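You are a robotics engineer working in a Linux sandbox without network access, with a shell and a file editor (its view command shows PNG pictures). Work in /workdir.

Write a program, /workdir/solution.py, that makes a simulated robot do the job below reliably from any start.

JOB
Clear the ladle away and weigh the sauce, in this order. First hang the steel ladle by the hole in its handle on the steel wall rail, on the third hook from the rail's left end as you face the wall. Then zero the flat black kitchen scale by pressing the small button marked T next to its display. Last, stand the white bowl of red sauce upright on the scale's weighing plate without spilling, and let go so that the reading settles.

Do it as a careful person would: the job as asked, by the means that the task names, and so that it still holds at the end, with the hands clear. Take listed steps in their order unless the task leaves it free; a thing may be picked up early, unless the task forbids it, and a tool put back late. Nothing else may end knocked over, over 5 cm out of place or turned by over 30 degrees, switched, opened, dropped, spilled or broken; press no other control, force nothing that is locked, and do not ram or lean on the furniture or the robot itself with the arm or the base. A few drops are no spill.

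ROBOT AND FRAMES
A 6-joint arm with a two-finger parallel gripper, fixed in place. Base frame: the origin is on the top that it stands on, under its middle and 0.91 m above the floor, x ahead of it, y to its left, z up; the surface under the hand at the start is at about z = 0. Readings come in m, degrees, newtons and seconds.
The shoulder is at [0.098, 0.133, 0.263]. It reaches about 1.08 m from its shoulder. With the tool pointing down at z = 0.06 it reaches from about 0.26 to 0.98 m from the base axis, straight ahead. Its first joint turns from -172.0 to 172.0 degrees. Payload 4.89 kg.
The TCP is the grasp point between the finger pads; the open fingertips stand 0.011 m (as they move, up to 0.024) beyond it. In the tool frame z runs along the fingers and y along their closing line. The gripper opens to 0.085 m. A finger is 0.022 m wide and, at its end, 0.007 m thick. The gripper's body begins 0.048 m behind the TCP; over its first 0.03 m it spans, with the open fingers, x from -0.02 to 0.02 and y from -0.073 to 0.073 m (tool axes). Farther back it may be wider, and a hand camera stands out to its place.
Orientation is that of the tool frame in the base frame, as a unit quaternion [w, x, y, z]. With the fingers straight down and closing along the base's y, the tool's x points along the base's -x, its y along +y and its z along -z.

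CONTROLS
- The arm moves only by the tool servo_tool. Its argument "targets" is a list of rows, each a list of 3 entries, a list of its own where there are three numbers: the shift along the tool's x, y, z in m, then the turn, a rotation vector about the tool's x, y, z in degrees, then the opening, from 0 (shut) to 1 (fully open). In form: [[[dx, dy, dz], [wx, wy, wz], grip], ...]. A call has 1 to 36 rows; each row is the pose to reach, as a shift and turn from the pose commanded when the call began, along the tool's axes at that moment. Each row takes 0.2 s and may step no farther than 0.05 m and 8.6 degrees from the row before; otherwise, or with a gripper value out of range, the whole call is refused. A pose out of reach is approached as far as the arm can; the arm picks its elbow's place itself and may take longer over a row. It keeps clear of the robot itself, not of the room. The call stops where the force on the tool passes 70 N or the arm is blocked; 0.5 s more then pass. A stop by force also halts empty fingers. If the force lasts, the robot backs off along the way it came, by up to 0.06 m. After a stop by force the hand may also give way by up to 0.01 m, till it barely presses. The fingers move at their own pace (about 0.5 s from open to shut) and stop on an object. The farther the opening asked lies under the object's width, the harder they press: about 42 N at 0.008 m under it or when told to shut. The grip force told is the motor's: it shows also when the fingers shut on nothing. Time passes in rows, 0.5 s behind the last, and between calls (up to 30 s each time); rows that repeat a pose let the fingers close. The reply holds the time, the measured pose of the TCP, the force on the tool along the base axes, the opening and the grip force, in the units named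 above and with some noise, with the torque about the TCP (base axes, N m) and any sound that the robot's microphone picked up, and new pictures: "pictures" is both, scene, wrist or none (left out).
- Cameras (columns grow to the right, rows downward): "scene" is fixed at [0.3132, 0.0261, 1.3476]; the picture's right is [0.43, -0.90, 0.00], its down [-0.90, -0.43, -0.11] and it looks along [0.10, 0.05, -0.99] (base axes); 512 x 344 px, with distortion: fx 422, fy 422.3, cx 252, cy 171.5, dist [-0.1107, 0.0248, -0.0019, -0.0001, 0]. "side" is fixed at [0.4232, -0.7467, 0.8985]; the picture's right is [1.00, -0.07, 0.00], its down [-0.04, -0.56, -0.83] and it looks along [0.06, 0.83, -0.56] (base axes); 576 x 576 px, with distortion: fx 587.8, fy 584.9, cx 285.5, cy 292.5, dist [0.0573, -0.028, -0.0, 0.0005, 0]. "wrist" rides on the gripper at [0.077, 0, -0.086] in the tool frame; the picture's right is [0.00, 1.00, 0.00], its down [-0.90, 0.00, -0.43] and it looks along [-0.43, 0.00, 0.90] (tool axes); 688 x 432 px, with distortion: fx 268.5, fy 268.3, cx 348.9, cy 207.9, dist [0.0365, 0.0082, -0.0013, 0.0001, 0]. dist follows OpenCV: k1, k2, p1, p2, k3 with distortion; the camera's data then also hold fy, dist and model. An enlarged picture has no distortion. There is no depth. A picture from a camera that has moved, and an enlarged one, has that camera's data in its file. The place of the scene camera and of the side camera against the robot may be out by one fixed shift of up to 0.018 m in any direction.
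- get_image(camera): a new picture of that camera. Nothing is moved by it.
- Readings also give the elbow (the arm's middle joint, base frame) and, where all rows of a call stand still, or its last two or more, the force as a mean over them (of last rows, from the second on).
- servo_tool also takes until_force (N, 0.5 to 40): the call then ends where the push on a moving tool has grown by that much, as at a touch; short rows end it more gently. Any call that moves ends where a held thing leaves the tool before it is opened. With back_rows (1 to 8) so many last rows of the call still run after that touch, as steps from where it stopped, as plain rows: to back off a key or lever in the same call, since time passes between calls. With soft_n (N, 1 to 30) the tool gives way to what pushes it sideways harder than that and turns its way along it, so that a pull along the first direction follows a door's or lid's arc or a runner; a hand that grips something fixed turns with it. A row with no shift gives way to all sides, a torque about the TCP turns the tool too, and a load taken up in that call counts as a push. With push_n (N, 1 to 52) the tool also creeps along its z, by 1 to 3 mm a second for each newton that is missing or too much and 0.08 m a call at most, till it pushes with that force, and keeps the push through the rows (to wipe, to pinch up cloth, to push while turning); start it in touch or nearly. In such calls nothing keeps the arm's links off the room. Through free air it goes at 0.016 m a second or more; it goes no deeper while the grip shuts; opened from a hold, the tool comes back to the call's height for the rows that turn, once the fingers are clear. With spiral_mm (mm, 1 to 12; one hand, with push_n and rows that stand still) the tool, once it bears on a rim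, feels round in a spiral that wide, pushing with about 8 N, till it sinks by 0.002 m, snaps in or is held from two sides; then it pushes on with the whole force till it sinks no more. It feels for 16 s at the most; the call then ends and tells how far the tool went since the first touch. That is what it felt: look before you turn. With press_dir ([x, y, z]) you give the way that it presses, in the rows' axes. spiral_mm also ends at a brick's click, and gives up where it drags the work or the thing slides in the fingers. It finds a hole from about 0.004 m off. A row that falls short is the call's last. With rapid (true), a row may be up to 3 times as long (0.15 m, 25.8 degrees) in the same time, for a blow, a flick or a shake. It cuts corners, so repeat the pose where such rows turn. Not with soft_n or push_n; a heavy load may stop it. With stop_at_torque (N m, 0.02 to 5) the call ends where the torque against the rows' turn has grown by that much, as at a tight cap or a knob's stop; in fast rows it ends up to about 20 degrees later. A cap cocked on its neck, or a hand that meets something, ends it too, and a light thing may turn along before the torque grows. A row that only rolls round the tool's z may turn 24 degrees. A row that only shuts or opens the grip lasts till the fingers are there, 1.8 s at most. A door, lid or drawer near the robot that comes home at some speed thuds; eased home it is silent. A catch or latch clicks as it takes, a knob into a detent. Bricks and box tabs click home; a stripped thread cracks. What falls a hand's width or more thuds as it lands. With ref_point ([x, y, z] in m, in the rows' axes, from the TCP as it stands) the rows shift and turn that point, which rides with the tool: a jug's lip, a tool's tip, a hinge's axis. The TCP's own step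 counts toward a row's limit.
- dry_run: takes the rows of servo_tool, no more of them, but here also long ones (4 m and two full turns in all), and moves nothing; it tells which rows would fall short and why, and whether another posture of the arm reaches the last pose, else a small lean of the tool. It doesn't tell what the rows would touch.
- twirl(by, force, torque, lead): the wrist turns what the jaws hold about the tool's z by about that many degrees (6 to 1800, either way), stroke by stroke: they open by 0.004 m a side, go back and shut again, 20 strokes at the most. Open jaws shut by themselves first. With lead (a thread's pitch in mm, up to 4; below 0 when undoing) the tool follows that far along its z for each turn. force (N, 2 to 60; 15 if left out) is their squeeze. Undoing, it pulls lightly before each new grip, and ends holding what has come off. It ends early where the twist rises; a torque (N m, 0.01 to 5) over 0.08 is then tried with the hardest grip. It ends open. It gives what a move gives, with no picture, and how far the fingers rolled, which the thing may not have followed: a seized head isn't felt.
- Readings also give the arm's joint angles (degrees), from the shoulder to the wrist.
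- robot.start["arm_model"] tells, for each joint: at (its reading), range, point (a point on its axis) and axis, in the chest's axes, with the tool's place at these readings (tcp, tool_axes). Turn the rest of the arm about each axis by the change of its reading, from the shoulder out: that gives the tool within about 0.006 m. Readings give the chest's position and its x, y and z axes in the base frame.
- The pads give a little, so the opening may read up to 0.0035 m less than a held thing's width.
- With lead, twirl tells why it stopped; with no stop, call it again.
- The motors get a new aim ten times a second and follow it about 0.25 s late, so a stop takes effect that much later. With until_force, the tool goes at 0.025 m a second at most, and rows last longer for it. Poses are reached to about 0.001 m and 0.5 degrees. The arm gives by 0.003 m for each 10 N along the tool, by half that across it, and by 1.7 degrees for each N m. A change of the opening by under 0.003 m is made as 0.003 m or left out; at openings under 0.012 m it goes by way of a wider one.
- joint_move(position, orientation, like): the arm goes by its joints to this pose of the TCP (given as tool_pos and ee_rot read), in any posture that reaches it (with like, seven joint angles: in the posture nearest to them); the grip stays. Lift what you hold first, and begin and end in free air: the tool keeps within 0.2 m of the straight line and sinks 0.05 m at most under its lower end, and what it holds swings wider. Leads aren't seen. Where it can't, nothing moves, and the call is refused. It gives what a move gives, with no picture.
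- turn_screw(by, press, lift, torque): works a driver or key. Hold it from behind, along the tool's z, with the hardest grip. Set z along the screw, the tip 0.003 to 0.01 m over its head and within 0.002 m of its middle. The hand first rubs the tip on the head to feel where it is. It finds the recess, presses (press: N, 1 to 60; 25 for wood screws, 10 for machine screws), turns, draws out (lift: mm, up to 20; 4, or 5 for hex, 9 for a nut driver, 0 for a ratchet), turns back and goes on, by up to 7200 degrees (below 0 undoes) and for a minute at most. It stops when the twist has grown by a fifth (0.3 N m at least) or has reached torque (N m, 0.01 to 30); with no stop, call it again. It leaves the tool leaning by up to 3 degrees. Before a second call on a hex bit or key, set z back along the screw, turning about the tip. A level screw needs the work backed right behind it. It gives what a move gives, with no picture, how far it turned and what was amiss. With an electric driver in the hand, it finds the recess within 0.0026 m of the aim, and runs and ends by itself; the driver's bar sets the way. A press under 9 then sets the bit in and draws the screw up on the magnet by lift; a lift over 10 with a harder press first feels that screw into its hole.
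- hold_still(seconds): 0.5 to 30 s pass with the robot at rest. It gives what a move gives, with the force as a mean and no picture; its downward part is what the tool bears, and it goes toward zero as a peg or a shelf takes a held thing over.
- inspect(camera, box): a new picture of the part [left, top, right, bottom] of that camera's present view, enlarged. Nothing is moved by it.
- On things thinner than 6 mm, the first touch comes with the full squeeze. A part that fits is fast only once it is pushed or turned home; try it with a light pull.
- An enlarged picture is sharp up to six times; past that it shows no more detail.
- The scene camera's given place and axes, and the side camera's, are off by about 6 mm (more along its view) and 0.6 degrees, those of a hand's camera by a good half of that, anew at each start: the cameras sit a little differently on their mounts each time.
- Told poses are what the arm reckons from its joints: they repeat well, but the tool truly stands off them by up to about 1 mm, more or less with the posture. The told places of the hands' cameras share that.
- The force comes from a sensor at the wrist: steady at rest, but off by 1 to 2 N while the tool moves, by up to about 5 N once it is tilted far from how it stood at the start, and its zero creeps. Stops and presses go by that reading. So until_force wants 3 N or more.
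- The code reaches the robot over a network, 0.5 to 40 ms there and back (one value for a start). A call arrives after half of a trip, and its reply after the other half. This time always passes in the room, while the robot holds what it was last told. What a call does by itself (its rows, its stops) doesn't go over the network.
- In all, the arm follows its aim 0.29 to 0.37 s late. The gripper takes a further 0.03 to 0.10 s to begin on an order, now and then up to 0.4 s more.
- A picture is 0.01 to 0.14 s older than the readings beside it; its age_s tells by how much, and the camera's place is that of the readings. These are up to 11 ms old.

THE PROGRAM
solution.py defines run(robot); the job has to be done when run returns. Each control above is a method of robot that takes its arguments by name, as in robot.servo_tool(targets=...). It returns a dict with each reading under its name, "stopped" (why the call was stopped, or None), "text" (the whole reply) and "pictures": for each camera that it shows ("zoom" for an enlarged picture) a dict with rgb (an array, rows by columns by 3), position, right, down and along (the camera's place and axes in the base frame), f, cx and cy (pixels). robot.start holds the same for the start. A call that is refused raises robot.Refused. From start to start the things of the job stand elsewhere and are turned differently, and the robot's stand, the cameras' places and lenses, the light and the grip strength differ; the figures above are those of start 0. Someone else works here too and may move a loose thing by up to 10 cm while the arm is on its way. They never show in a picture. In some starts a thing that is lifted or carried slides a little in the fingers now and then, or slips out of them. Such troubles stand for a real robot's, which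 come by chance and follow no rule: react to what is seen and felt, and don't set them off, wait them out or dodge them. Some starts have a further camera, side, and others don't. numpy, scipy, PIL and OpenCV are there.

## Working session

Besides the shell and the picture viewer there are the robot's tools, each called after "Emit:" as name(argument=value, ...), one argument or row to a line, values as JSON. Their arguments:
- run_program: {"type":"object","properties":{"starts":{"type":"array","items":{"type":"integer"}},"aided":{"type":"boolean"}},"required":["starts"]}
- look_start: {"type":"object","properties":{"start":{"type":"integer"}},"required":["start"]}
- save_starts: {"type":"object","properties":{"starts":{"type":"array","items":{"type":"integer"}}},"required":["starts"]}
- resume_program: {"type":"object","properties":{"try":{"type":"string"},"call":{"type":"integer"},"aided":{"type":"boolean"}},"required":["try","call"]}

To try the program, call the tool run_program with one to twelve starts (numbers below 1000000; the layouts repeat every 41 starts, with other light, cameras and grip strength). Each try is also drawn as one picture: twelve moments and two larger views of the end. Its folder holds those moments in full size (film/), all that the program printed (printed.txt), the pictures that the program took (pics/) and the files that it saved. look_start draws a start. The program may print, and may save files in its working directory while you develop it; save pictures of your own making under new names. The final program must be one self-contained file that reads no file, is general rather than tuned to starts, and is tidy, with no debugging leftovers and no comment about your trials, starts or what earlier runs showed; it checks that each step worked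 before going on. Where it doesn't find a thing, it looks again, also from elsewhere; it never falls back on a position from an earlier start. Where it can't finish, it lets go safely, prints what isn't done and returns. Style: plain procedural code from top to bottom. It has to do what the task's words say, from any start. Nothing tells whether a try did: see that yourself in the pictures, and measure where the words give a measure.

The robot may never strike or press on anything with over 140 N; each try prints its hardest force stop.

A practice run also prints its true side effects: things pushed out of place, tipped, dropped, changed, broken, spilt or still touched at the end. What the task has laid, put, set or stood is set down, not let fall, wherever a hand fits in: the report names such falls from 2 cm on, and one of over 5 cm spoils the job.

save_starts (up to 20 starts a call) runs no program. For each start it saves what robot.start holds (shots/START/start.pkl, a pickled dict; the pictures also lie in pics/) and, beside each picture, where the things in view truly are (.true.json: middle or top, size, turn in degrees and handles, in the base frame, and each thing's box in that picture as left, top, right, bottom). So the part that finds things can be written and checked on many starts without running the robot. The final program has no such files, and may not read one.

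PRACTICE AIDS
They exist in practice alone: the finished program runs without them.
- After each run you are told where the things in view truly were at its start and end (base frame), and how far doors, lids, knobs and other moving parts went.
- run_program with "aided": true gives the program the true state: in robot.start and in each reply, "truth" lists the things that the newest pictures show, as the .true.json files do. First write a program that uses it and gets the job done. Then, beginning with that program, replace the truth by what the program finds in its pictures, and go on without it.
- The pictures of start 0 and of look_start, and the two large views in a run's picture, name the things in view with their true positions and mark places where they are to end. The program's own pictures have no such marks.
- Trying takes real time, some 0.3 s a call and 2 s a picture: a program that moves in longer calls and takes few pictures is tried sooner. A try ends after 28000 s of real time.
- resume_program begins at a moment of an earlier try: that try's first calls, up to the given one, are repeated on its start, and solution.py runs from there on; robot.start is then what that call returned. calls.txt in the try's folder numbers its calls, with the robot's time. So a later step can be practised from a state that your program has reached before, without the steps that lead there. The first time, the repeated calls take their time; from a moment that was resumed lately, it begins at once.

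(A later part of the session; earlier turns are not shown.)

```bash
cd /workdir && cat src/p5.py
```

```text
# ---------------------------------------------------------------- looking around

# Camera places over the counter and the spots that they face, from the foot of the third hook.
OVERVIEWS = [((0.1, -0.55, 0.5), (0.1, -0.27)), ((0.04, -0.27, 0.36), (0.02, -0.17)), ((0.3, -0.5, 0.42), (0.33, -0.33)),
             ((0.22, -0.3, 0.42), (0.2, -0.12)), ((0.02, -0.45, 0.4), (-0.05, -0.4)), ((0.0, -0.33, 0.45), (-0.15, -0.15))]


def find_wall():
    """Turn the room's axes to the wall."""
    view = view_of(S.robot.start['pictures']['wrist'])
    for spin in (-45, -45, 45, 45, 0):
        direction, distance, clearness = wall_in(view)
        if clearness > 15.5:
            S.axes, S.wall = turn(Z, direction - 90), distance + TILES
            return
        p, R = pose()
        straight(p, R @ turn(Z, spin * np.sign(joints()[5] or 1)), feel=5)
        view = picture()
    raise Trouble('the wall behind the counter was not found')


def narrow_hook_range():
    """Rule out the places along the wall for the hook that would put the furniture where the arm now is."""
    places, rooms = np.linspace(0.4 if joints()[0] > LEANING_BACK else 0.35, 0.41, 7), []
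    for x in places:
        S.hook_range = x, x
        rooms.append(clearance(joints())[0])
    S.hook_range = places[np.array(rooms) > min(max(rooms), -0.01) - 0.005][[0, -1]]


def find_hook():
    """Face the rail, learn how the camera sits on the hand, and count the hooks."""
    narrow_hook_range()
    face_forward()
    set_grip(FULL_OPENING)
    for x, back in ((0.34, 0.27), (0.28, 0.27), (0.42, 0.3), (0.34, 0.33), (0.22, 0.3)):
        if not travel(np.array([x, S.wall - back, 0.485]), frame(Y + 0.08 * Z, Z)):
            continue
        if not S.camera_shift.any():
            shift, match = camera_shift_in(picture(hide_hand=False))
            S.camera_shift = shift * (match > 0.4)
        S.hook = third_hook_in(picture())
        if S.hook is not None:
            S.wall = S.hook[1] + 0.061
            return
    raise Trouble('the third hook was not found')


def counter_corners():
    return (0.08, S.wall - COUNTER_DEPTH), (S.hook[0] + 0.65, S.wall)


def note_bowl(view):
    """Keep the bowl's place if the picture shows it."""
    foot, match = bowl_in(view, *counter_corners())
    if match > 0.4:
        S.bowl = foot
        S.loose['bowl'] = foot, foot + RIM_HEIGHT * Z, RIM_RADIUS
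        S.loose['over the bowl'] = foot, foot + Z, RIM_RADIUS
    return match > 0.4


def note_scale(place, match):
    """Keep the scale's place if it fits well."""
    if match > 0.42:
        S.scale = place
        body = rectangle(*SCALE_BODY, 2)[0] @ turn(Z, place[2]).T + np.append(place[:2], SCALE_TOP)
        S.loose['scale'] = body.min(0) - Z, body.max(0), 0.005
    return match > 0.42


def overview():
    """A picture of the counter from the next of the places above it that can be reached."""
    set_grip(FULL_OPENING)
    for _ in OVERVIEWS:
        camera, spot = [S.hook * (1, 1, 0) + np.append(point, 0)[:3] for point in next(S.overviews)]
        R = frame(spot - camera, Y) @ turn(Y, 13.0)
        p = camera - R @ CAMERA
        if clearance(inverse(p, R))[0] > 0.01 and travel(p, R):
            view = counter_picture()
            note_scale(*scale_in(view, *counter_corners()))
            note_bowl(view)
            return view
    raise Trouble('the arm cannot get over the counter')


def survey():
    """Find the scale and the bowl, and give a first place for the ladle if it shows."""
    best = None, 0.4
    for _ in range(2 * len(OVERVIEWS)):
        best = max(best, ladle_in(overview()), key=lambda fit: fit[1])
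        if S.scale is not None and S.bowl is not None:
            return best[0]
    raise Trouble('the scale or the bowl was not found')


def look_at(spot, side, distance=0.16):
    """A close picture of a spot, with the camera towards the heading `side` of the hand if there is room; else None."""
    set_grip(FULL_OPENING)
    choices = [(spin, tilt, towards) for spin in range(-180, 180, 30) for tilt, towards in
               [(0, 0)] + [(tilt, towards) for tilt in (15, 30) for towards in range(0, 360, 60)]]
    turns = np.array([turn(heading(towards), tilt) @ frame(-Z, heading(side + spin)) for spin, tilt, towards in choices])
    points = spot - turns @ (-0.02, 0, distance) + S.random.normal(0, 0.008, 3)
    for way in choose(points, turns, [0], np.abs(choices) @ (0.00005, 0.0002, 0), 0.025):
        if way.room > 0.005 and travel(way.p, way.R):
            return counter_picture()
    return None


# ---------------------------------------------------------------- handling the ladle

LADLE_OPENING = 0.04
# The ladle as spheres in its own axes.
LADLE_BALLS = [((-0.05, 0, -0.002), 0.015), ((-0.02, 0, 0.004), 0.01), ((0.02, 0, -0.004), 0.01),
               ((0.05, 0, -0.01), 0.01), ((0.08, 0, -0.013), 0.01), ((0.118, 0, 0.013), 0.031)]
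# Places for the curl, from the hook: before its tip, over its bend, and just past resting on it.
BEFORE_HOOK, OVER_HOOK, ON_HOOK = np.array([(0, -0.045, 0.027), (0, 0, 0.027), (0, 0, 0.003)])


def find_ladle(expected):
    """The ladle's place on the counter, once a close look has confirmed it; None if it is nowhere to be seen."""
    for enough in np.linspace(0.38, 0.28, 2 * len(OVERVIEWS)):
        for _ in range(0 if expected is None else 3):
            p, R = lying(expected)
            view = look_at(p[0] + 0.06 * R[0, :, 0], expected[2] + 180, 0.17)
            if view is None:
                break
            note_bowl(view)
            place, match = ladle_in(view, expected)
            dlog('ladle', place, match)
            if match < enough:
                break
            if flat_distance(place, expected) < 0.03 and abs((place[2] - expected[2] + 180) % 360 - 180) < 20:
                return place
            expected = place
        place, match = ladle_in(overview())
        dlog('ladle far', place, match)
        expected = place if match > enough - 0.04 else None
    return None


def on_its_side(roll):
    return 25 < abs(roll) < 135


def lowest_fingertip(R, opening):
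    """How far the fingers reach below the tool's point, for rows of its axes."""
    return np.abs(R[..., 2, :]) @ (0.011, opening / 2 + 0.007, FINGERTIP - 0.0135 * (opening / FULL_OPENING) ** 2)


def handle_grips(places, slants):
    """Tool poses that take the handle, for rows of the ladle's places and of the hand's slants.

    A slant is the hand's tilt towards the curl, its lean across the handle, its spin, which is 0
    with the camera on the curl's side and else 180, and its shift along the handle.
    """
    tilt, lean, spin, shift = np.atleast_2d(slants).T
    origins, axes = lying(places)
    p = origins + (axes @ np.column_stack([shift, 0 * shift, np.interp(shift, *STRIP[12:, :2].T)])[..., None])[..., 0]
    R = turn(Z, np.atleast_2d(places)[:, 2]) @ turn(X, lean) @ turn(Y, -tilt) @ turn(Z, spin) @ frame(-Z, -X)
    height = np.maximum(lowest_fingertip(R, 0.003), lowest_fingertip(R, LADLE_OPENING)) + 0.0025
    return p + R[..., 2] * ((height - p[:, 2]) / R[:, 2, 2])[:, None], R


def ladle_ways(points, turns, costs):
    """The ways to take or leave the ladle with the tool at rows of poses."""
    shifts = [-back * turns[..., 2] for back in (0, 0.03, 0.07)]
    return choose(points, turns, shifts, costs, 0.016, ('counter',), LADLE_OPENING, [], (1, -1))


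def best_grip(place, *choices):
    """The best way to take the handle, given the choices for each part of the slant; the first are the most wanted."""
    slants = combinations(*choices)
    way = ladle_ways(*handle_grips(place, slants), np.abs(slants - slants[0]) @ (0.0001, 0.0005, 0.000005, 0.2))[0]
    way.lean = slants[way.row, 1]
    return way


def note_hold(p, R):
    """Keep the ladle's origin and axes in the tool's axes."""
    S.hold = p, R
    S.load = [(p + R @ centre, radius) for centre, radius in LADLE_BALLS]


def under_the_hand():
    """Where the ladle should lie if it has dropped straight out of the hand."""
    p, R = pose()
    x, y, _ = R @ S.hold[1][:, 0]
    return np.array([p[0], min(p[1], S.wall - 0.12), np.degrees(np.arctan2(y, x)), 0])


def holding():
    """Whether there is still something between the fingers."""
    rest()
    if S.reply['width'] < 0.0015:
        S.load = []
    return bool(S.load)


def release(opening, back):
    set_grip(opening)
    S.load = []
    back_off(back)


def take_ladle(place, way):
    """Grip the handle in this way. True if the fingers have it, by its edges or by its faces."""
    p, R = way.p, way.R
    set_grip(LADLE_OPENING)
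    if not travel(p - 0.06 * R[:, 2], R, way.wrist):
        return False
    straight(p, R, 0.01, feel=4)
    if np.linalg.norm(pose()[0] - p) < 0.004:
        width = set_grip(0)
        faces = 0.0015 < width < 0.008
        if faces or 0.011 < width < 0.021:
            roll = way.lean + (np.copysign(90, place[3] - way.lean) if faces else 180 * round((place[3] - way.lean) / 180))
            origin, axes = lying(np.append(place[:3], roll))
            note_hold((origin[0] - p) @ R, R.T @ axes[0])
            return True
    release(LADLE_OPENING, 0.07)
    return False


def rake_ladle(place):
    """Draw a ladle that lies against the wall into the open, with the shut fingertips behind its handle.

    True if there was room for that.
    """
    origin, axes = lying(place)
    handle = origin + np.insert(STRIP[14:18, :2], 1, 0, 1) @ axes[0].T
    spot, lean, tilt, spin = combinations(range(4), (30, 40, 50), (0, 20, -20, 35, -35), (0, 90, 180, 270)).T
    turns = turn(X, lean) @ turn(Y, tilt) @ turn(Z, spin) @ frame(-Z, X)
    reach = np.abs(turns) @ (0.011, 0.007, FINGERTIP)
    points = np.column_stack([handle[spot, 0] - FINGERTIP * turns[:, 0, 2],
                              np.minimum(handle[spot, 1] + 0.035, S.wall - TILES - 0.002) - reach[:, 1], reach[:, 2] + 0.003])
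    costs = 0.4 * np.maximum(handle[spot, 1] - S.wall + 0.03, 0) + 0.0001 * np.abs(tilt) + 0.004 * S.random.random(4)[spot]
    above, out = 0.05 * Z, -0.07 * Y
    way = choose(points, turns, [0, above, out, above + out], costs, 0.01, ('counter', 'wall'), 0.0, wrists=(1, -1))[0]
    dlog('rake', way.room, way.wrist, spot[way.row], lean[way.row], tilt[way.row], spin[way.row], S.wall - handle[:, 1])
    set_grip(0)
    if way.room < 0 or not travel(way.p + above + out / 2, way.R, way.wrist):
        return False
    if not straight(way.p + above, way.R, 0.01, feel=5):
        straight(pose()[0] - 0.004 * Y)
    straight(pose()[0] - above, step=0.01, feel=5)
    straight(pose()[0] + out, step=0.01, feel=12)
    back_off(0.06)
    return True


def free_spots(near):
    """Rows of x, y and heading for the ladle, the nearest first, that are in the open and easy to grip."""
    grid = np.mgrid[-0.1:0.26:0.04, -0.42:-0.1:0.04, 0:360:30].reshape(3, -1).T + (S.hook[0], S.hook[1], 0)
    spots = np.vstack([near[:3], grid])
    p, R = lying(np.insert(spots, 3, 0, 1))
    balls = p[:, None] + np.array([centre for centre, _ in LADLE_BALLS]) @ R.transpose(0, 2, 1)
    gaps = [box_distance(balls * (1, 1, 0), *box) for name, box in keep_out().items() if name != 'counter']
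    gaps += [stand_distance(balls), balls[..., 1] - (S.wall - COUNTER_DEPTH) - 0.02]
    spots = spots[np.min(gaps, (0, 2)) > 0.065]
    p, R = handle_grips(np.insert(spots, 3, 45, 1), (20, 0, 0, 0))
    spots = spots[np.minimum(*[clearance(inverse(p + up * Z, R), ('counter',), LADLE_OPENING, []) for up in (0, 0.07)]) > 0.015]
    return spots[np.argsort(flat_distance(spots, near) + 0.001 * np.abs((spots[:, 2] - near[2] + 180) % 360 - 180))]


def lay_ladle_down(near, rolls):
    """Lay the held ladle on a free spot with one of these rolls. Gives the place where it should come to lie."""
    places = np.array([np.append(spot, roll) for spot in free_spots(near)[:60] for roll in rolls]).reshape(-1, 4)
    origins, axes = lying(places)
    turns = axes @ S.hold[1].T
    points = origins - turns @ S.hold[0] - 0.002 * Z
    points[:, 2] = np.maximum(points[:, 2], lowest_fingertip(turns, LADLE_OPENING) + 0.001)
    for way in ladle_ways(points, turns, 0.0001 * np.arange(len(points))):
        p, R = pose()
        if way.room < 0.003:
            continue
        if np.linalg.norm(p - way.p) < 0.04 and np.trace(R.T @ way.R) > 2.2 and way.wrist * joints()[4] > 0:
            arrived = straight(way.p + 0.005 * Z, way.R, 0.01)
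        else:
            arrived = straight(p + max(0.08 - p[2], 0) * Z, step=0.015) and travel(way.p + 0.05 * Z, way.R, way.wrist)
        if not holding():
            return under_the_hand()
        if arrived:
            straight(way.p, way.R, 0.01, feel=4)
            release(LADLE_OPENING, 0.07)
            return np.append(places[way.row, :3], np.copysign(55, places[way.row, 3]))
    raise Trouble('there is no room to lay the ladle down')


def see_curl(view, side):
    """The grip as the picture shows it, or None."""
    grip, match = curl_in(view, side)
    dlog('curl', grip, match, pose()[0] + pose()[1] @ grip[:3] - S.hook)
    if match < 0.36:
        return None
    p, R = held(grip, side)
    note_hold(p[0], R[0])
    return grip


def hanging_way(side, wrists):
    """The best way to hold the ladle about upright with its curl at the hook."""
    leans = np.array([0, -4, 4, -8, 8, -12, 12])
    turns = turn(X, leans) @ np.column_stack([-Z, -side * Y, -side * X]) @ S.hold[1].T
    points = S.hook - turns @ (S.hold[0] + S.hold[1] @ CURL)
    shifts = BEFORE_HOOK - 0.03 * Y, BEFORE_HOOK, OVER_HOOK, ON_HOOK
    way = choose(points, turns, shifts, 0.0004 * np.abs(leans), 0.012, ('rail',), LADLE_OPENING, wrists=wrists)[0]
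    dlog('hang room', way.room, way.wrist, leans[way.row])
    return way


def curl_from_hook():
    p, R = pose()
    return p + R @ (S.hold[0] + S.hold[1] @ CURL) - S.hook


def draw_off_hook():
    """Lift the curl over the hook's tip and draw it back. True if it came free; if it is caught, it is lowered again."""
    for lift in (0, 0.004, 0.008):
        straight(pose()[0] + max(OVER_HOOK[2] + lift - curl_from_hook()[2], 0) * Z, step=0.005, feel=6)
        straight(pose()[0] - (0.08 + curl_from_hook()[1]) * Y, step=0.01, feel=6)
        if curl_from_hook()[1] < -0.04:
            return True
    straight(pose()[0] + (ON_HOOK[2] - curl_from_hook()[2]) * Z, step=0.005, feel=6)
    return False


def bring_to_hook(side):
    """Carry the curl over the hook's tip and lower it onto the bend. True if it should be on the hook now."""
    way = hanging_way(side, (1, -1))
    if way.room < 0 or not travel(way.p + BEFORE_HOOK - 0.03 * Y, way.R, way.wrist):
        return False
    aim, seen = BEFORE_HOOK, True
    for _ in range(12):
        if aim is BEFORE_HOOK:
            way = hanging_way(side, (way.wrist,))
            if way.room < -0.003:
                break
            straight(way.p + aim, way.R, 0.01, feel=6)
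        else:
            straight(pose()[0] + aim - curl_from_hook(), step=0.005, feel=6)
        if not holding():
            return aim is not BEFORE_HOOK
        view = picture()
        hook, match = hook_near(view, S.hook)
        dlog('hook', hook - S.hook, match)
        if aim is BEFORE_HOOK and match > 0.15 and np.linalg.norm(hook - S.hook) < 0.008:
            S.hook = S.hook + (hook - S.hook) * (1, 1, 0.5)
        seen_before, seen = seen, see_curl(view, side) is not None
        off = curl_from_hook()
        over_bend = np.abs(off[:2]).max() < 0.0045 and off[2] > -0.006
        if aim is ON_HOOK and over_bend and (off[2] < 0.012 or not seen):
            return True
        if not seen and not seen_before:
            break
        if not seen:
            aim = BEFORE_HOOK
        elif aim is BEFORE_HOOK:
            aim = OVER_HOOK if np.linalg.norm(off - BEFORE_HOOK) < 0.008 else BEFORE_HOOK
        else:
            aim = ON_HOOK if over_bend else OVER_HOOK if aim is ON_HOOK or off[1] > -0.008 else BEFORE_HOOK
    return not draw_off_hook()


def ladle_hangs():
    """Look at the hook from a little way off."""
    S.loose['ladle'] = S.hook - (0.05, 0.035, 0.21), S.hook + (0.05, 0.035, 0), 0
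    set_grip(FULL_OPENING)
    for offset in ((0, -0.2, -0.08), (-0.04, -0.17, -0.1), (0.04, -0.22, -0.1)):
        way = choose(S.hook + [offset], frame(Y, Z)[None], [0], 0, 0.02, wrists=np.sign(joints()[4]) * np.array([1, -1]))[0]
        if way.room > 0 and travel(way.p, way.R, way.wrist):
            rest(1.5)
            _, match = hanging_match(picture(), S.hook)
            dlog('hangs', _, match)
            if match > 0.33:
                return True
    del S.loose['ladle']
    return False


def hang_ladle(expected):
    """Turn the ladle onto its side, since only a grip on the handle's faces can hang it, and hang it."""
    for _ in range(20):
        place = expected = find_ladle(expected)
        if place is None and ladle_hangs():
            return
        if place is None:
            raise Trouble('the ladle was not found')
        way = best_grip(place, (20, 12, 28, 5), 0, 0, 0)
        ready = on_its_side(place[3]) and way.room > 0.004
        if not ready:
            way = best_grip(place, (0, 15, -15, 30, -30, 45, -45), (0, 7, -7, 13, -13, 18, -18, 28, -28, 40, -40),
                            (0, 180), (0, -0.02, 0.04))
        dlog('grip room', ready, way.room, way.wrist, way.row, way.lean)
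        if way.room < 0.002 and place[1] > S.wall - 0.08 and rake_ladle(place):
            continue
        if way.room < -0.006:
            raise Trouble('there is no room to grip the ladle')
        if not take_ladle(place, way):
            expected = None
            continue
        side = 1 if place[3] > 0 else -1
        if S.reply['width'] > 0.008:
            expected = lay_ladle_down(place, (30, -30) if abs(place[3]) < 90 else (140, -140))
            continue
        if ready and straight(pose()[0] + 0.05 * Z, step=0.01) and see_curl(picture(), side) is not None:
            if straight(pose()[0] + 0.05 * Z, step=0.015) and bring_to_hook(side):
                release(0.034, 0.07)
                if ladle_hangs():
                    return
        expected = lay_ladle_down(place, (80 * side,)) if holding() else under_the_hand()
    raise Trouble('the ladle could not be hung')


# ---------------------------------------------------------------- the scale and the bowl

BOWL_OPENING = 0.034
# How high the bowl's foot is carried over the counter, and near the scale.
LOW_CARRY, HIGH_CARRY = 0.02, 0.042
RIM_GRIP = np.array([RIM_RADIUS - 0.003, 0, RIM_HEIGHT - 0.002])


def find_scale():
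    """Confirm the scale's place from close by."""
    for _ in OVERVIEWS:
        view = look_at(np.append(S.scale[:2], SCALE_TOP) - 0.04 * heading(S.scale[2] + 90), S.scale[2] + 90, 0.19)
        if view is not None:
            note_bowl(view)
            if note_scale(*fit_scale(view, S.scale)):
                return
        overview()
    raise Trouble('the scale was not found')


def pressing_way():
    """The best way to stand the shut fingers on the T button: upright, or else tilted onto an edge of their tips."""
    tilts = np.array([(0, 0)] + [np.multiply(tilt, way) for tilt in (10, 20, 30) for way in ((1, 0), (-1, 0), (0, 1), (0, -1))])
    spins, tilts = np.repeat(np.arange(-180, 180, 30), len(tilts)), np.tile(tilts, (12, 1))
    turns = turn(Z, S.scale[2] + spins) @ frame(-Z, Y) @ turn(X, tilts[:, 0]) @ turn(Y, tilts[:, 1])
    edges = np.column_stack([-0.01 * np.sign(tilts[:, 1]), 0.006 * np.sign(tilts[:, 0]), np.full(len(tilts), FINGERTIP)])
    button = np.append(S.scale[:2], SCALE_TOP) + turn(Z, S.scale[2]) @ BUTTON
    costs = 0.0003 * np.abs(tilts).sum(1) + 0.00001 * np.abs(spins)
    return choose(button - np.einsum('nij,nj->ni', turns, edges), turns, [0, 0.05 * Z], costs, 0.018,
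                  ('scale', 'counter'), 0.0, wrists=(1, -1))[0]


def zero_scale():
    """Press the T button with the shut fingers until it clicks."""
    for _ in range(5):
        find_scale()
        way = pressing_way()
        p, R = way.p, way.R
        dlog('press room', way.room, way.wrist, way.row % 13)
        set_grip(0)
        if way.room < 0 or not travel(p + 0.05 * Z, R, way.wrist):
            continue
        place, match = fit_scale(counter_picture(), S.scale)
        dlog('scale again', place - S.scale, match)
        if match < 0.3 or flat_distance(place, S.scale) > 0.004:
            continue
        straight(p + 0.015 * Z, R, 0.015, feel=5)
        straight(p - 0.008 * Z, R, 0.003, feel=8)
        clicked = 'click' in S.reply['text'] and abs(pose()[0][2] - p[2]) < 0.006
        dlog('press', pose()[0] - p, clicked)
        straight(p + 0.05 * Z, R, 0.015)
        if clicked:
            return
    raise Trouble('the T button did not click')


def find_bowl():
    """Confirm the bowl's place from close by."""
    for _ in range(2 * len(OVERVIEWS)):
        before = S.bowl
        view = look_at(S.bowl + RIM_HEIGHT * Z, 90)
        if view is None or not note_bowl(view):
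            overview()
        elif flat_distance(S.bowl, before) < 0.04:
            return view
    raise Trouble('the bowl was not found')


def bowl_routes(shapes, side, count):
    """Tool poses that carry the bowl by its rim to the weighing plate, for rows of route shapes.

    A shape is the heading of the grip from the bowl's middle, its change by the end, its swing
    halfway, and the detour towards the counter's front. The camera is on `side` of the grip.
    """
    start, change, sway, detour = np.atleast_2d(shapes).T[..., None]
    share = np.linspace(0, 1, count)
    bulge = 4 * share * (1 - share)
    feet = np.linspace(S.bowl, np.append(S.scale[:2], 0), count) * (1, 1, 0) - (detour * bulge)[..., None] * Y
    feet[..., 1] = np.maximum(feet[..., 1], min(S.bowl[1], S.scale[1], S.wall - COUNTER_DEPTH + 0.05))
    feet[..., 2] = np.interp(box_distance(feet, *S.loose['scale']), (0.07, 0.11), (HIGH_CARRY, LOW_CARRY))
    spins = turn(Z, np.ravel(start + change * share + sway * bulge)).reshape(-1, count, 3, 3)
    return feet + spins @ RIM_GRIP, spins @ frame(-Z - 0.306 * X, side * Y)


def best_bowl_route():
    """The poses of the route that keeps the arm clearest of the room with the least turning."""
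    def merit(shapes, side):
        p, R = bowl_routes(shapes, side, 11)
        ends, turns = p[:, ::10] * (1, 1, 0) + np.outer(RIM_GRIP[2] + np.array([S.bowl[2], SCALE_TOP]), Z), R[:, ::10]
        q = inverse(np.hstack([p, ends, ends - 0.08 * turns[..., 2]]).reshape(-1, 3), np.hstack([R, turns, turns]))
        room = clearance(q, ('counter', 'scale', 'bowl'), BOWL_OPENING).reshape(len(p), -1).min(1)
        q = np.nan_to_num(q).reshape(len(p), -1, 6)
        room[np.abs(np.diff(q[:, :11], axis=1)).max((1, 2)) > 40] = -1
        return np.minimum(room, 0.03) - np.abs(shapes) @ (0, 2e-5, 4e-5, 0.04) - 1e-5 * np.abs(q[:, 0] - joints()).max(1)

    fits = []
    for side, detour in ((1, 0), (-1, 0), (1, 0.12), (-1, 0.12)):
        shapes = np.mgrid[0:360:15, -40:41:40, 0:1, 0:1].reshape(4, -1).T + (S.random.uniform(0, 15), 0, 0, detour)
        guess = shapes[merit(shapes, side).argmax()]
        fits.append((*climb(lambda rows: merit(rows, side), guess, (15, 25, 15, 0.03), 5, 60), side))
    shape, best, side = max(fits, key=lambda fit: fit[1])
    dlog('route', shape, best, side)
    if best < -0.003:
        raise Trouble('there is no room to carry the bowl to the scale')
    way = flat_distance(S.bowl, S.scale) + 2 * abs(shape[3]) + 0.003 * (abs(shape[1]) + 4 * abs(shape[2]))
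    return [poses[0] for poses in bowl_routes(shape, side, int(way / 0.015) + 3)]


def scale_has_moved(view):
    """Whether the edges that show beside the held bowl no longer fit the scale's place."""
    places = S.scale + np.mgrid[-0.12:0.12:0.004, -0.12:0.12:0.004, 0:1].reshape(3, -1).T
    here, elsewhere = fit_scale(view, S.scale), fit_scale(view, places[scale_match(view, places, 3).argmax()])
    place, match = elsewhere if elsewhere[1] > here[1] + 0.04 else here
    dlog('scale under bowl', place - S.scale, match)
    return match < 0.08 or flat_distance(place, S.scale) > 0.012


def take_bowl(p, R):
    """Pinch the rim with the tool at this pose, if the bowl is still in its place. True if the fingers have it."""
    set_grip(BOWL_OPENING)
    if not travel(p - 0.07 * R[:, 2], R):
        return False
    foot, match = fit_bowl(counter_picture(), S.bowl, S.bowl[2])
    dlog('bowl again', foot - S.bowl, match)
    if match < 0.33 or flat_distance(foot, S.bowl) > 0.006:
        return False
    straight(p, R, 0.01, feel=5)
    if np.linalg.norm(pose()[0] - p) < 0.004 and 0.004 < set_grip(0) < 0.02:
        S.load = [((S.bowl + 0.04 * Z - p) @ R, RIM_RADIUS)]
        return True
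    release(BOWL_OPENING, 0.09)
    return False


def set_bowl_down():
    """Lower the bowl until it stands, and ease the grip."""
    p, _ = pose()
    straight(p * (1, 1, 0) + (RIM_HEIGHT - 0.008) * Z, step=0.004, feel=4)
    set_grip(S.reply['width'] + 0.003)


def carry_along(points, turns):
    """Lead the held bowl on through these poses, rising over whatever it touches. True if it got there."""
    for lift in (0, 0.012, 0.024):
        reached = max(flat_distance(points, pose()[0]).argmin() - 1, 0)
        straight(points[reached] + lift * Z, turns[reached], 0.005)
        arrived = follow(points[reached:] + lift * Z, turns[reached:], feel=3.5)
        if not holding() or arrived:
            return bool(S.load)
    return False


def carry_bowl():
    """Take the bowl by its rim and stand it on the weighing plate, or put it back if the scale has gone."""
    points, turns = best_bowl_route()
    p, R = np.append(points[0, :2], S.bowl[2] + RIM_GRIP[2]), turns[0]
    if not take_bowl(p, R):
        return
    foot = (S.bowl - p) @ R
    if (not carry_along(points, turns) or scale_has_moved(counter_picture())) and holding():
        carry_along(points[::-1], turns[::-1])
    p, R = pose()
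    S.bowl = (p + R @ foot) * (1, 1, 0)
    if holding():
        set_bowl_down()
    release(BOWL_OPENING, 0.09)
    S.loose['bowl'] = S.bowl, S.bowl + (SCALE_TOP + RIM_HEIGHT) * Z, RIM_RADIUS


def weigh_bowl():
    for _ in range(8):
        if scale_has_moved(find_bowl()):
            find_scale()
        dlog('bowl', S.bowl, S.scale)
        if flat_distance(S.bowl, S.scale) < 0.02:
            return
        carry_bowl()
    raise Trouble('the bowl could not be stood on the scale')


# ---------------------------------------------------------------- the job

def let_go_safely():
    """Set down whatever is held, and lift the hand clear."""
    if S.load and holding():
        p, R = pose()
        straight(np.append(p[:2], lowest_fingertip(R, LADLE_OPENING) + 0.002), step=0.01, feel=4)
        release(LADLE_OPENING, 0.06)
    p, R = pose()
    if p[2] < 0.15:
        straight(p + 0.08 * Z, feel=5)


def run(robot):
    S.robot, S.reply, S.random = robot, robot.start, np.random.default_rng(0)
    S.axes, S.camera_shift, S.grip, S.bumped = np.eye(3), np.zeros(3), 1.0, False
    S.hook = S.bowl = S.scale = S.wood = None
    S.load, S.loose, S.overviews = [], {}, cycle(OVERVIEWS)
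    undone = ['hanging the ladle', 'zeroing the scale', 'weighing the bowl']
    try:
        find_wall()
        find_hook()
        hang_ladle(survey())
        undone.pop(0)
        zero_scale()
        undone.pop(0)
        weigh_bowl()
        print('Done: the ladle hangs on the third hook, the scale was zeroed, and the bowl stands on it.')
    except (Trouble, robot.Refused) as trouble:
        print(f'Not done: {", ".join(undone)} ({trouble}).')
        let_go_safely()
```

```bash
cd /workdir && cat src/p2.py src/dbg.py; cat ls.sh lm.sh lg.sh
```

```text
# ---------------------------------------------------------------- the arm's model

def forward(q):
    """Key points of the arm and the tool's pose, for rows of six joint angles."""
    q1, q2, q3, q4, q5, q6 = np.radians(np.atleast_2d(q)).T[:, :, None]
    out = (np.cos(q1) * X + np.sin(q1) * Y) @ S.axes
    side = np.cross(Z, out)
    hub = HUB @ S.axes + 0 * out
    elbow = hub + UPPER_ARM * (np.sin(q2) * out + np.cos(q2) * Z)
    wrist = elbow + FOREARM * (np.sin(q2 + q3) * out + np.cos(q2 + q3) * Z)
    link = np.cos(q2 + q3 - q4) * out - np.sin(q2 + q3 - q4) * Z
    centre = wrist + WRIST_OFFSET * side + WRIST_DROP * link
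    z = np.cos(q5) * side - np.sin(q5) * np.cross(link, side)
    x = -np.cos(q6) * link - np.sin(q6) * np.cross(z, link)
    return SimpleNamespace(hub=hub, out=out, side=side, elbow=elbow, wrist=wrist, link=link, centre=centre,
                           p=centre + HAND_LENGTH * z, R=np.stack([x, np.cross(z, x), z], -1))


def inverse(p, R, wrist=1):
    """Joint angles for rows of tool poses, facing forward with the elbow up; NaN if there are none.

    The wrist can be bent either way, as its sign says.
    """
    R = S.axes @ R.reshape(-1, 3, 3)
    x, z = R[..., 0], R[..., 2]
    v = np.atleast_2d(p) @ S.axes.T - HAND_LENGTH * z - HUB
    radius = np.hypot(v[:, 0], v[:, 1])
    q1 = np.arctan2(v[:, 1], v[:, 0]) - np.arcsin(WRIST_OFFSET / np.maximum(radius, WRIST_OFFSET))
    out = heading(np.degrees(q1))
    side = np.cross(Z, out)
    link = np.reshape(wrist, (-1, 1)) * unit(np.cross(z, side))
    w = v - WRIST_DROP * link
    reach, height = np.sum(w * out, 1), w[:, 2]
    bend = (reach ** 2 + height ** 2 - UPPER_ARM ** 2 - FOREARM ** 2) / (2 * UPPER_ARM * FOREARM)
    q3 = np.arccos(np.clip(bend, -1, 1))
    q2 = np.arctan2(reach, height) - np.arctan2(FOREARM * np.sin(q3), UPPER_ARM + FOREARM * np.cos(q3))
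    q4 = q2 + q3 - np.arctan2(-link[:, 2], np.sum(link * out, 1))
    q5 = wrist * np.arccos(np.clip(np.sum(z * side, 1), -1, 1))
    q6 = np.arctan2(np.sum(x * np.cross(link, z), 1), -np.sum(x * link, 1))
    q = np.degrees(np.column_stack([q1, q2, q3, q4, q5, q6]))
    q[:, 3] = (q[:, 3] + 77) % 360 - 77
    singular = (radius < WRIST_OFFSET + 0.02) | (np.abs(q[:, 4]) < STRAIGHT_WRIST)
    q[singular | np.any((q < JOINT_LOW) | (q > JOINT_HIGH), 1)] = np.nan
    return q


def spheres(q, opening, load):
    """The arm as spheres: centres, radii and the part that each belongs to."""
    a = forward(q)
    w = opening / 2
    links = [('shoulder', a.hub, a.hub + 0.15 * a.side, 0.062, 4),
             ('upper arm', 0.8 * a.hub + 0.2 * a.elbow + 0.138 * a.side, a.elbow + 0.138 * a.side, 0.048, 9),
             ('elbow', a.elbow + 0.01 * a.side, a.elbow + 0.16 * a.side, 0.066, 4),
             ('forearm', a.elbow, a.wrist, 0.044, 11),
             ('wrist', a.wrist - 0.015 * a.side, a.wrist + WRIST_OFFSET * a.side, 0.048, 5),
             ('wrist', a.centre - 0.125 * a.link, a.centre + 0.01 * a.link, 0.048, 5)]
    balls = [(part, c, r) for part, start, end, r, n in links for c in np.linspace(start, end, n)]
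    hand = [('wrist', (0, 0, -0.27), 0.05), ('hand', (0.081, 0, -0.097), 0.022),
            ('hand', (0.05, 0, -0.115), 0.015), ('hand', (-0.043, 0, -0.11), 0.028)]
    hand += [('hand', (0, 0, z), 0.043) for z in np.linspace(-0.24, -0.09, 6)]
    for s in (-1, 1):
        hand += [('finger', (0, s * (w + 0.004), 0.012), 0.013), ('finger', (0, s * (w + 0.008), -0.012), 0.014),
                 ('hand', (0, s * (0.8 * w + 0.022), -0.038), 0.018), ('hand', (0, s * (0.4 * w + 0.036), -0.066), 0.022)]
    hand += [('load', c, r) for c, r in load]
    balls += [(part, a.p + a.R @ np.array(c), r) for part, c, r in hand]
    parts, centres, radii = zip(*balls)
    return np.stack(centres, 1), np.array(radii), np.array(parts)


def keep_out():
    """Upright boxes with rounded corners (low corner, high corner, rounding) that the arm avoids.

    The furniture is placed by the wall and the third hook. Until that is found, each piece is
    taken to come as near as the hook's possible places allow.
    """
    x, left = S.hook_range if S.hook is None else (S.hook[0],) * 2
    y, far = S.wall, 3.0
    boxes = {'counter': ((-far, -far, -far), (far, far, 0), 0),
             'wall': ((-far, y - TILES, -far), (far, far, far), 0),
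             'cupboard': ((x + 0.05, y - 0.335, 0.6), (far, far, far), 0),
             'knobs': ((x + 0.38, y - 0.375, 0.68), (far, far, 0.76), 0),
             'rail': ((x - 0.26, y - 0.078, 0.51), (far, far, 0.585), 0),
             'shelf': ((-far, y - 0.24, 0.78), (left - 0.3, far, 0.84), 0),
             'jars': ((-far, y - 0.23, 0.8), (left - 0.56, far, 0.98), 0),
             'bracket': ((-far, y - 0.07, 0.66), (left - 0.38, far, 0.8), 0),
             'bottles': ((-far, y - 0.14, 0), (left - 0.2, far, 0.27), 0),
             'tap': ((-far, y - 0.32, 0), (left - 0.66, far, 0.42), 0),
             'blender': ((x + 0.4, y - 0.142, 0), (x + 0.46, y - 0.142, 0.39), 0.09),
             'mixer': ((x + 0.61, y - 0.48, 0), (far, far, 0.36), 0)}
    boxes.update(S.loose)
    return boxes


def box_distance(points, low, high, rounding):
    d = np.maximum(np.array(low) - points, points - np.array(high))
    flat = np.hypot(*np.maximum(d[..., :2], 0).T).T + np.minimum(d[..., :2].max(-1), 0) - rounding
    return np.hypot(np.maximum(flat, 0), np.maximum(d[..., 2], 0)) + np.minimum(np.maximum(flat, d[..., 2]), 0)


def stand_distance(points):
    """Distance to the robot's plate, column and camera pole."""
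    points = points @ S.axes.T
    return np.min([box_distance(points, (-0.125, -0.215, 0), (0.152, 0.13, 0.1), 0),
                   box_distance(points, (HUB[0], 0, 0), (HUB[0], 0, 0.33), 0.072),
                   box_distance(points, (-0.087, -0.16, 0), (-0.087, -0.16, 0.92), 0.055),
                   box_distance(points, (-0.087, -0.23, 0.81), (-0.06, -0.16, 0.93), 0.05)], 0)


def distances(q, touch=(), opening=None, load=None):
    """How far each of the arm's spheres is from each thing and from the arm; fingers and load may meet those in touch."""
    q = np.atleast_2d(q)
    opening = S.reply['width'] if opening is None else opening
    centres, radii, parts = spheres(np.nan_to_num(q), opening, S.load if load is None else load)
    outer = np.isin(parts, ('wrist', 'hand', 'finger', 'load'))
    gaps = [np.where(parts != 'shoulder', stand_distance(centres) - radii + 0.03 * ~outer, 1)]
    for name, box in keep_out().items():
        exempt = np.isin(parts, ('finger', 'load', 'hand' if name in ('ladle', 'bowl') else '')) & (name in touch)
        exempt |= (parts != 'load') & (name == 'over the bowl')
        exempt |= np.isin(parts, ('shoulder', 'upper arm')) & (name == 'bottles')
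        gaps.append(np.where(exempt, 1, box_distance(centres, *box) - radii))
    for these, those in ((outer, np.isin(parts, ('shoulder', 'upper arm'))),
                         (np.isin(parts, ('hand', 'finger', 'load')), np.isin(parts, ('elbow', 'forearm')))):
        between = np.linalg.norm(centres[:, these, None] - centres[:, None, those], axis=-1)
        gaps.append((between - radii[those]).min(2) - radii[these] + 0.01)
    return np.where(np.isnan(q[:, :1]), -1.0, np.hstack(gaps))


def clearance(q, touch=(), opening=None, load=None):
    return distances(q, touch, opening, load).min(1)


def choose(points, turns, shifts, costs, enough, touch=(), opening=None, load=None, wrists=(1,)):
    """Ways to hold the tool at rows of poses, the best first, each with its clearance and joint angles.

    The arm also needs room with the tool moved by each of the shifts. More than `enough` counts for nothing,
    and a lack of room counts threefold.
    """
    ways = []
    for k, wrist in enumerate(wrists):
        room = np.min([clearance(inverse(points + shift, turns, wrist), touch, opening, load) for shift in shifts], 0)
        merit = np.minimum(np.minimum(room, enough), 3 * room) - costs - 0.003 * k
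        ways += [SimpleNamespace(row=row, p=points[row], R=turns[row], wrist=wrist, room=room[row], merit=merit[row])
                 for row in np.argsort(-merit)[:6]]
    return sorted(ways, key=lambda way: -way.merit)


def line(p0, R0, p1, R1, step):
    """The tool's poses along a straight move, after the first one."""
    spin = Rotation.from_matrix(R0.T @ R1).as_rotvec()
    n = int(max(np.linalg.norm(p1 - p0) / step, np.linalg.norm(spin) / min(0.12, 5 * step))) + 1
    share = np.arange(1, n + 1)[:, None] / n
    return p0 + share * (p1 - p0), R0 @ Rotation.from_rotvec(share * spin).as_matrix()


def legs(a, b):
    """Joint waypoints from a to b; where the wrist passes through its straight posture, it alone moves."""
    if a[4] * b[4] > 0:
        return [a, b]
    middle, bend = a + (b - a) * a[4] / (a[4] - b[4]), np.sign(a[4]) * 15 * np.eye(6)[4]
    return [a, middle + bend, middle - bend, b]


def plan(start, goal, margin):
    """Joint waypoints from start to goal that keep this far from the room, or None."""
    at_ends = np.minimum(distances([start, goal]), margin) - 0.003

    def free(a, b):
        stops = legs(a, b)
        q = np.vstack([np.linspace(c, d, int(np.abs(d - c).max() / 2.5) + 2) for c, d in zip(stops, stops[1:])])
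        ramps = at_ends + margin / 25 * np.abs(q[:, None] - np.array([start, goal]))[..., :5].max(2, keepdims=True)
        arm = forward(q)
        over_the_base = np.sum((arm.centre - arm.hub) * arm.out, 1) * np.sign(LEANING_BACK - start[0]) < 0.06
        return not over_the_base.any() and np.all(distances(q) >= np.minimum(ramps.min(1), margin))

    def branch(tree, i):
        return [] if i is None else branch(tree, tree[i][1]) + [tree[i][0]]

    def nearest(tree, q):
        return int(np.argmin([np.sum((node - q) ** 2) for node, _ in tree]))

    path = [start, goal] if free(start, goal) else None
    trees = [[(start, None)], [(goal, None)]]
    for k in range(0 if path else 1500):
        grown, other = trees[k % 2], trees[1 - k % 2]
        aim = start + S.random.random() * (goal - start) + S.random.normal(size=6) * min(15 + k / 8, 70)
        i = nearest(grown, aim)
        step = np.clip(aim, JOINT_LOW, JOINT_HIGH) - grown[i][0]
        new = grown[i][0] + step * min(1, 25 / (np.abs(step).max() + 1e-9))
        if abs(new[4]) > STRAIGHT_WRIST and free(grown[i][0], new):
            grown.append((new, i))
            j = nearest(other, new)
            if free(new, other[j][0]):
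                path = branch(grown, len(grown) - 1) + branch(other, j)[::-1]
                path = path[::-1] if k % 2 else path
                break
    if path is None:
        return None
    short, i = [], 0
    while i < len(path) - 1:
        j = next(j for j in range(len(path) - 1, i, -1) if j == i + 1 or free(path[i], path[j]))
        short, i = short + legs(path[i], path[j])[1:], j
    return short


# ---------------------------------------------------------------- moving

def pose():
    w, x, y, z = S.reply['ee_rot']
    return np.array(S.reply['tool_pos']) @ S.axes, S.axes.T @ Rotation.from_quat([x, y, z, w]).as_matrix()


def joints():
    return np.delete(np.array(S.reply['joint angles'], float), 2)


def follow(points, turns, feel=None):
    """Lead the tool through these poses, ending early at a touch of `feel` newtons. True if it got there.

    Once the arm has bumped into something, it feels its way on every move.
    """
    feel = feel or 25 * S.bumped
    for k in range(0, len(points), 35):
        p, R = pose()
        shifts = (points[k:k + 35] - p) @ R
        spins = Rotation.from_matrix(R.T @ turns[k:k + 35]).as_rotvec(degrees=True)
        rows = [[shift.tolist(), spin.tolist(), S.grip] for shift, spin in zip(shifts, spins)]
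        options = {'targets': rows, 'until_force': feel} if feel else {'targets': rows + rows[-1:]}
        S.reply = S.robot.servo_tool(**options)
        S.bumped |= any(word in str(S.reply['stopped']) for word in ('limit', 'blocked'))
        if S.reply['stopped'] or np.linalg.norm(pose()[0] - points[k:k + 35][-1]) > 0.006:
            return False
    return True


def straight(p, R=None, step=0.03, feel=None):
    p0, R0 = pose()
    return follow(*line(p0, R0, p, R0 if R is None else R, step), feel)


def back_off(distance):
    p, R = pose()
    return straight(p - distance * R[:, 2], step=0.015)


def set_grip(opening):
    """Set the fingers to an opening in metres, and give the opening that they come to."""
    S.grip = opening / FULL_OPENING
    S.reply = S.robot.servo_tool(targets=[[[0, 0, 0], [0, 0, 0], S.grip]] * 3)
    return S.reply['width']


def rest(seconds=0.5):
    """Stand still, and give the upward force on the tool."""
    S.reply = S.robot.hold_still(seconds=seconds)
    return S.reply['force'][2]


def glide(goal):
    """Follow a line of joint angles with the tool. True if it got there."""
    q = np.linspace(joints(), goal, 400)
    arm = forward(q)
    turned = Rotation.from_matrix(arm.R[:-1].transpose(0, 2, 1) @ arm.R[1:]).magnitude()
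    steps = np.maximum(np.linalg.norm(np.diff(arm.p, axis=0), axis=1) / 0.035, turned / 0.115)
    way = np.cumsum(np.maximum(steps, np.abs(q[1] - q[0]).max() / 9))
    rows = np.minimum(np.searchsorted(way, np.linspace(0, way[-1], int(way[-1]) + 2)[1:]) + 1, 399)
    return follow(arm.p[rows], arm.R[rows])


def swing(goal):
    """Move by the joints, which takes the wrist through its straight posture. True if it got there."""
    arm = forward(goal)
    x, y, z, w = Rotation.from_matrix(S.axes @ arm.R[0]).as_quat().tolist()
    try:
        S.reply = S.robot.joint_move(position=(S.axes @ arm.p[0]).tolist(), orientation=[w, x, y, z],
                                     like=np.insert(goal, 2, 0).tolist())
    except S.robot.Refused:
        return False
    return not S.reply['stopped']


def go_to(goal):
    """Go to these joint angles through free air, with less and less margin until there is a way. True if it got there."""
    for margin in (0.025, 0.015, 0.008, 0.008, 0.002):
        path = plan(joints(), goal, margin)
        if path is not None:
            return all(glide(q) if q[4] * joints()[4] > 0 else swing(q) for q in path)
    return False


def travel(p, R, wrist=1):
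    """Go to a pose through free air. True if the tool got there."""
    goal = inverse(p, R, wrist)[0]
    return clearance(goal)[0] > -0.003 and go_to(goal) and np.linalg.norm(pose()[0] - p) < 0.01


def face_forward():
    """Bring an arm that leans over backwards round, between its column and the camera pole."""
    steps = [np.array([*angles, 90, joints()[5]]) for angles in UPRIGHT_TURN]
    if joints()[0] > LEANING_BACK and go_to(steps[0]):
        for q in steps[1:]:
            if joints()[0] > LEANING_BACK:
                glide(q)
            elif clearance(np.linspace(joints(), q, 20)).min() > 0.005:
                swing(q)


# ======== development wrapper ========
import pickle as _pk, time as _tm
_run = run
_DROPS = []
import builtins as _b
_log = open('log.txt', 'w', buffering=1)
def dlog(*a): _b.print(*a, file=_log)
def print(*a): _b.print(*a); dlog(*a)
class _Spy:
    def __init__(s, r): s.r = r; s.start = r.start; s.Refused = r.Refused; s.n = 0
    def __getattr__(s, name):
        def f(**k):
            if name == 'hold_still' and _DROPS and len(S.load) > 1 and pose()[0][2] > 0.4:
                _DROPS[0] -= 1
                if _DROPS[0] <= 0:
                    _DROPS.pop(0); dlog('FORCED DROP')
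                    s.r.servo_tool(targets=[[[0, 0, 0], [0, 0, 0], 0.45]] * 2); s.r.servo_tool(targets=[[[0, 0, -0.14], [0, 0, 0], 0.45]] * 3, rapid=True); s.r.servo_tool(targets=[[[0, 0, 0], [0, 0, 0], 0]] * 3)
            try: out = getattr(s.r, name)(**k)
            except s.r.Refused as e:
                dlog('  REFUSED', name, e); raise
            if name in ('get_image', 'inspect'):
                s.n += 1
                import inspect as _i
                who = '>'.join(fr.function for fr in _i.stack()[1:5][::-1] if fr.function not in ('run', 'picture','<module>','_run_code','<listcomp>'))
                pic = list(out['pictures'].values())[0]
                d = dict(pic); d['rgb'] = cv2.imencode('.png', pic['rgb'])[1]
                _pk.dump(dict(pic=d, r={a: b for a, b in S.reply.items() if a != 'pictures'}, truth=out.get('truth'), who=who,
                              S={a: b for a, b in vars(S).items() if a not in ('robot', 'reply', 'random', 'overviews')}), open('v%02d.pkl' % s.n, 'wb'))
                dlog('  pic', s.n, who)
            else:
                dlog('  %s t=%.0f' % (name[:5], out['time']), np.round(np.array(out['tool_pos']) @ getattr(S,'axes',np.eye(3)), 3), np.round(out['joint angles']).astype(int), 'w', out['width'], 'F', out['force'], (out['stopped'] or '')[:110], [l for l in out['text'].split('\n') if l.startswith('heard')] or '')
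            return out
        return f
def run(robot):
    np.set_printoptions(precision=4, suppress=True, linewidth=200)
    _run(_Spy(robot))
for f in runs/$1*/log.txt; do echo "== $f $(grep -c '^  pic' $f) pics, $(grep -c '^grip room' $f) grips, $(grep -c '^route' $f) routes"; grep "^  \(servo\|joint\).*\(stopped\|limit\|blocked\|short\)\|REFUSED" $f | grep -v "changed by as much" | cut -c1-170; done
for f in runs/$1*/log.txt; do echo == $f; grep "^ladle\|^grip room\|^rake\|FORCED\|left the tool\|blocked\|its limit\|REFUSED\|Not done$2" $f | cut -c1-120; done | sed 's/\([0-9]\.[0-9][0-9][0-9]\)[0-9]*/\1/g; s/  */ /g'
for f in runs/$1*/log.txt; do echo "== $f"; grep -v "^  \(servo\|joint\|hold_\|pic\)\|^hang room\|^hook" $f | cut -c1-150; grep "^  \(servo\|joint\).*\(stopped\|limit\|blocked\|short\)" $f | cut -c1-170; done
```

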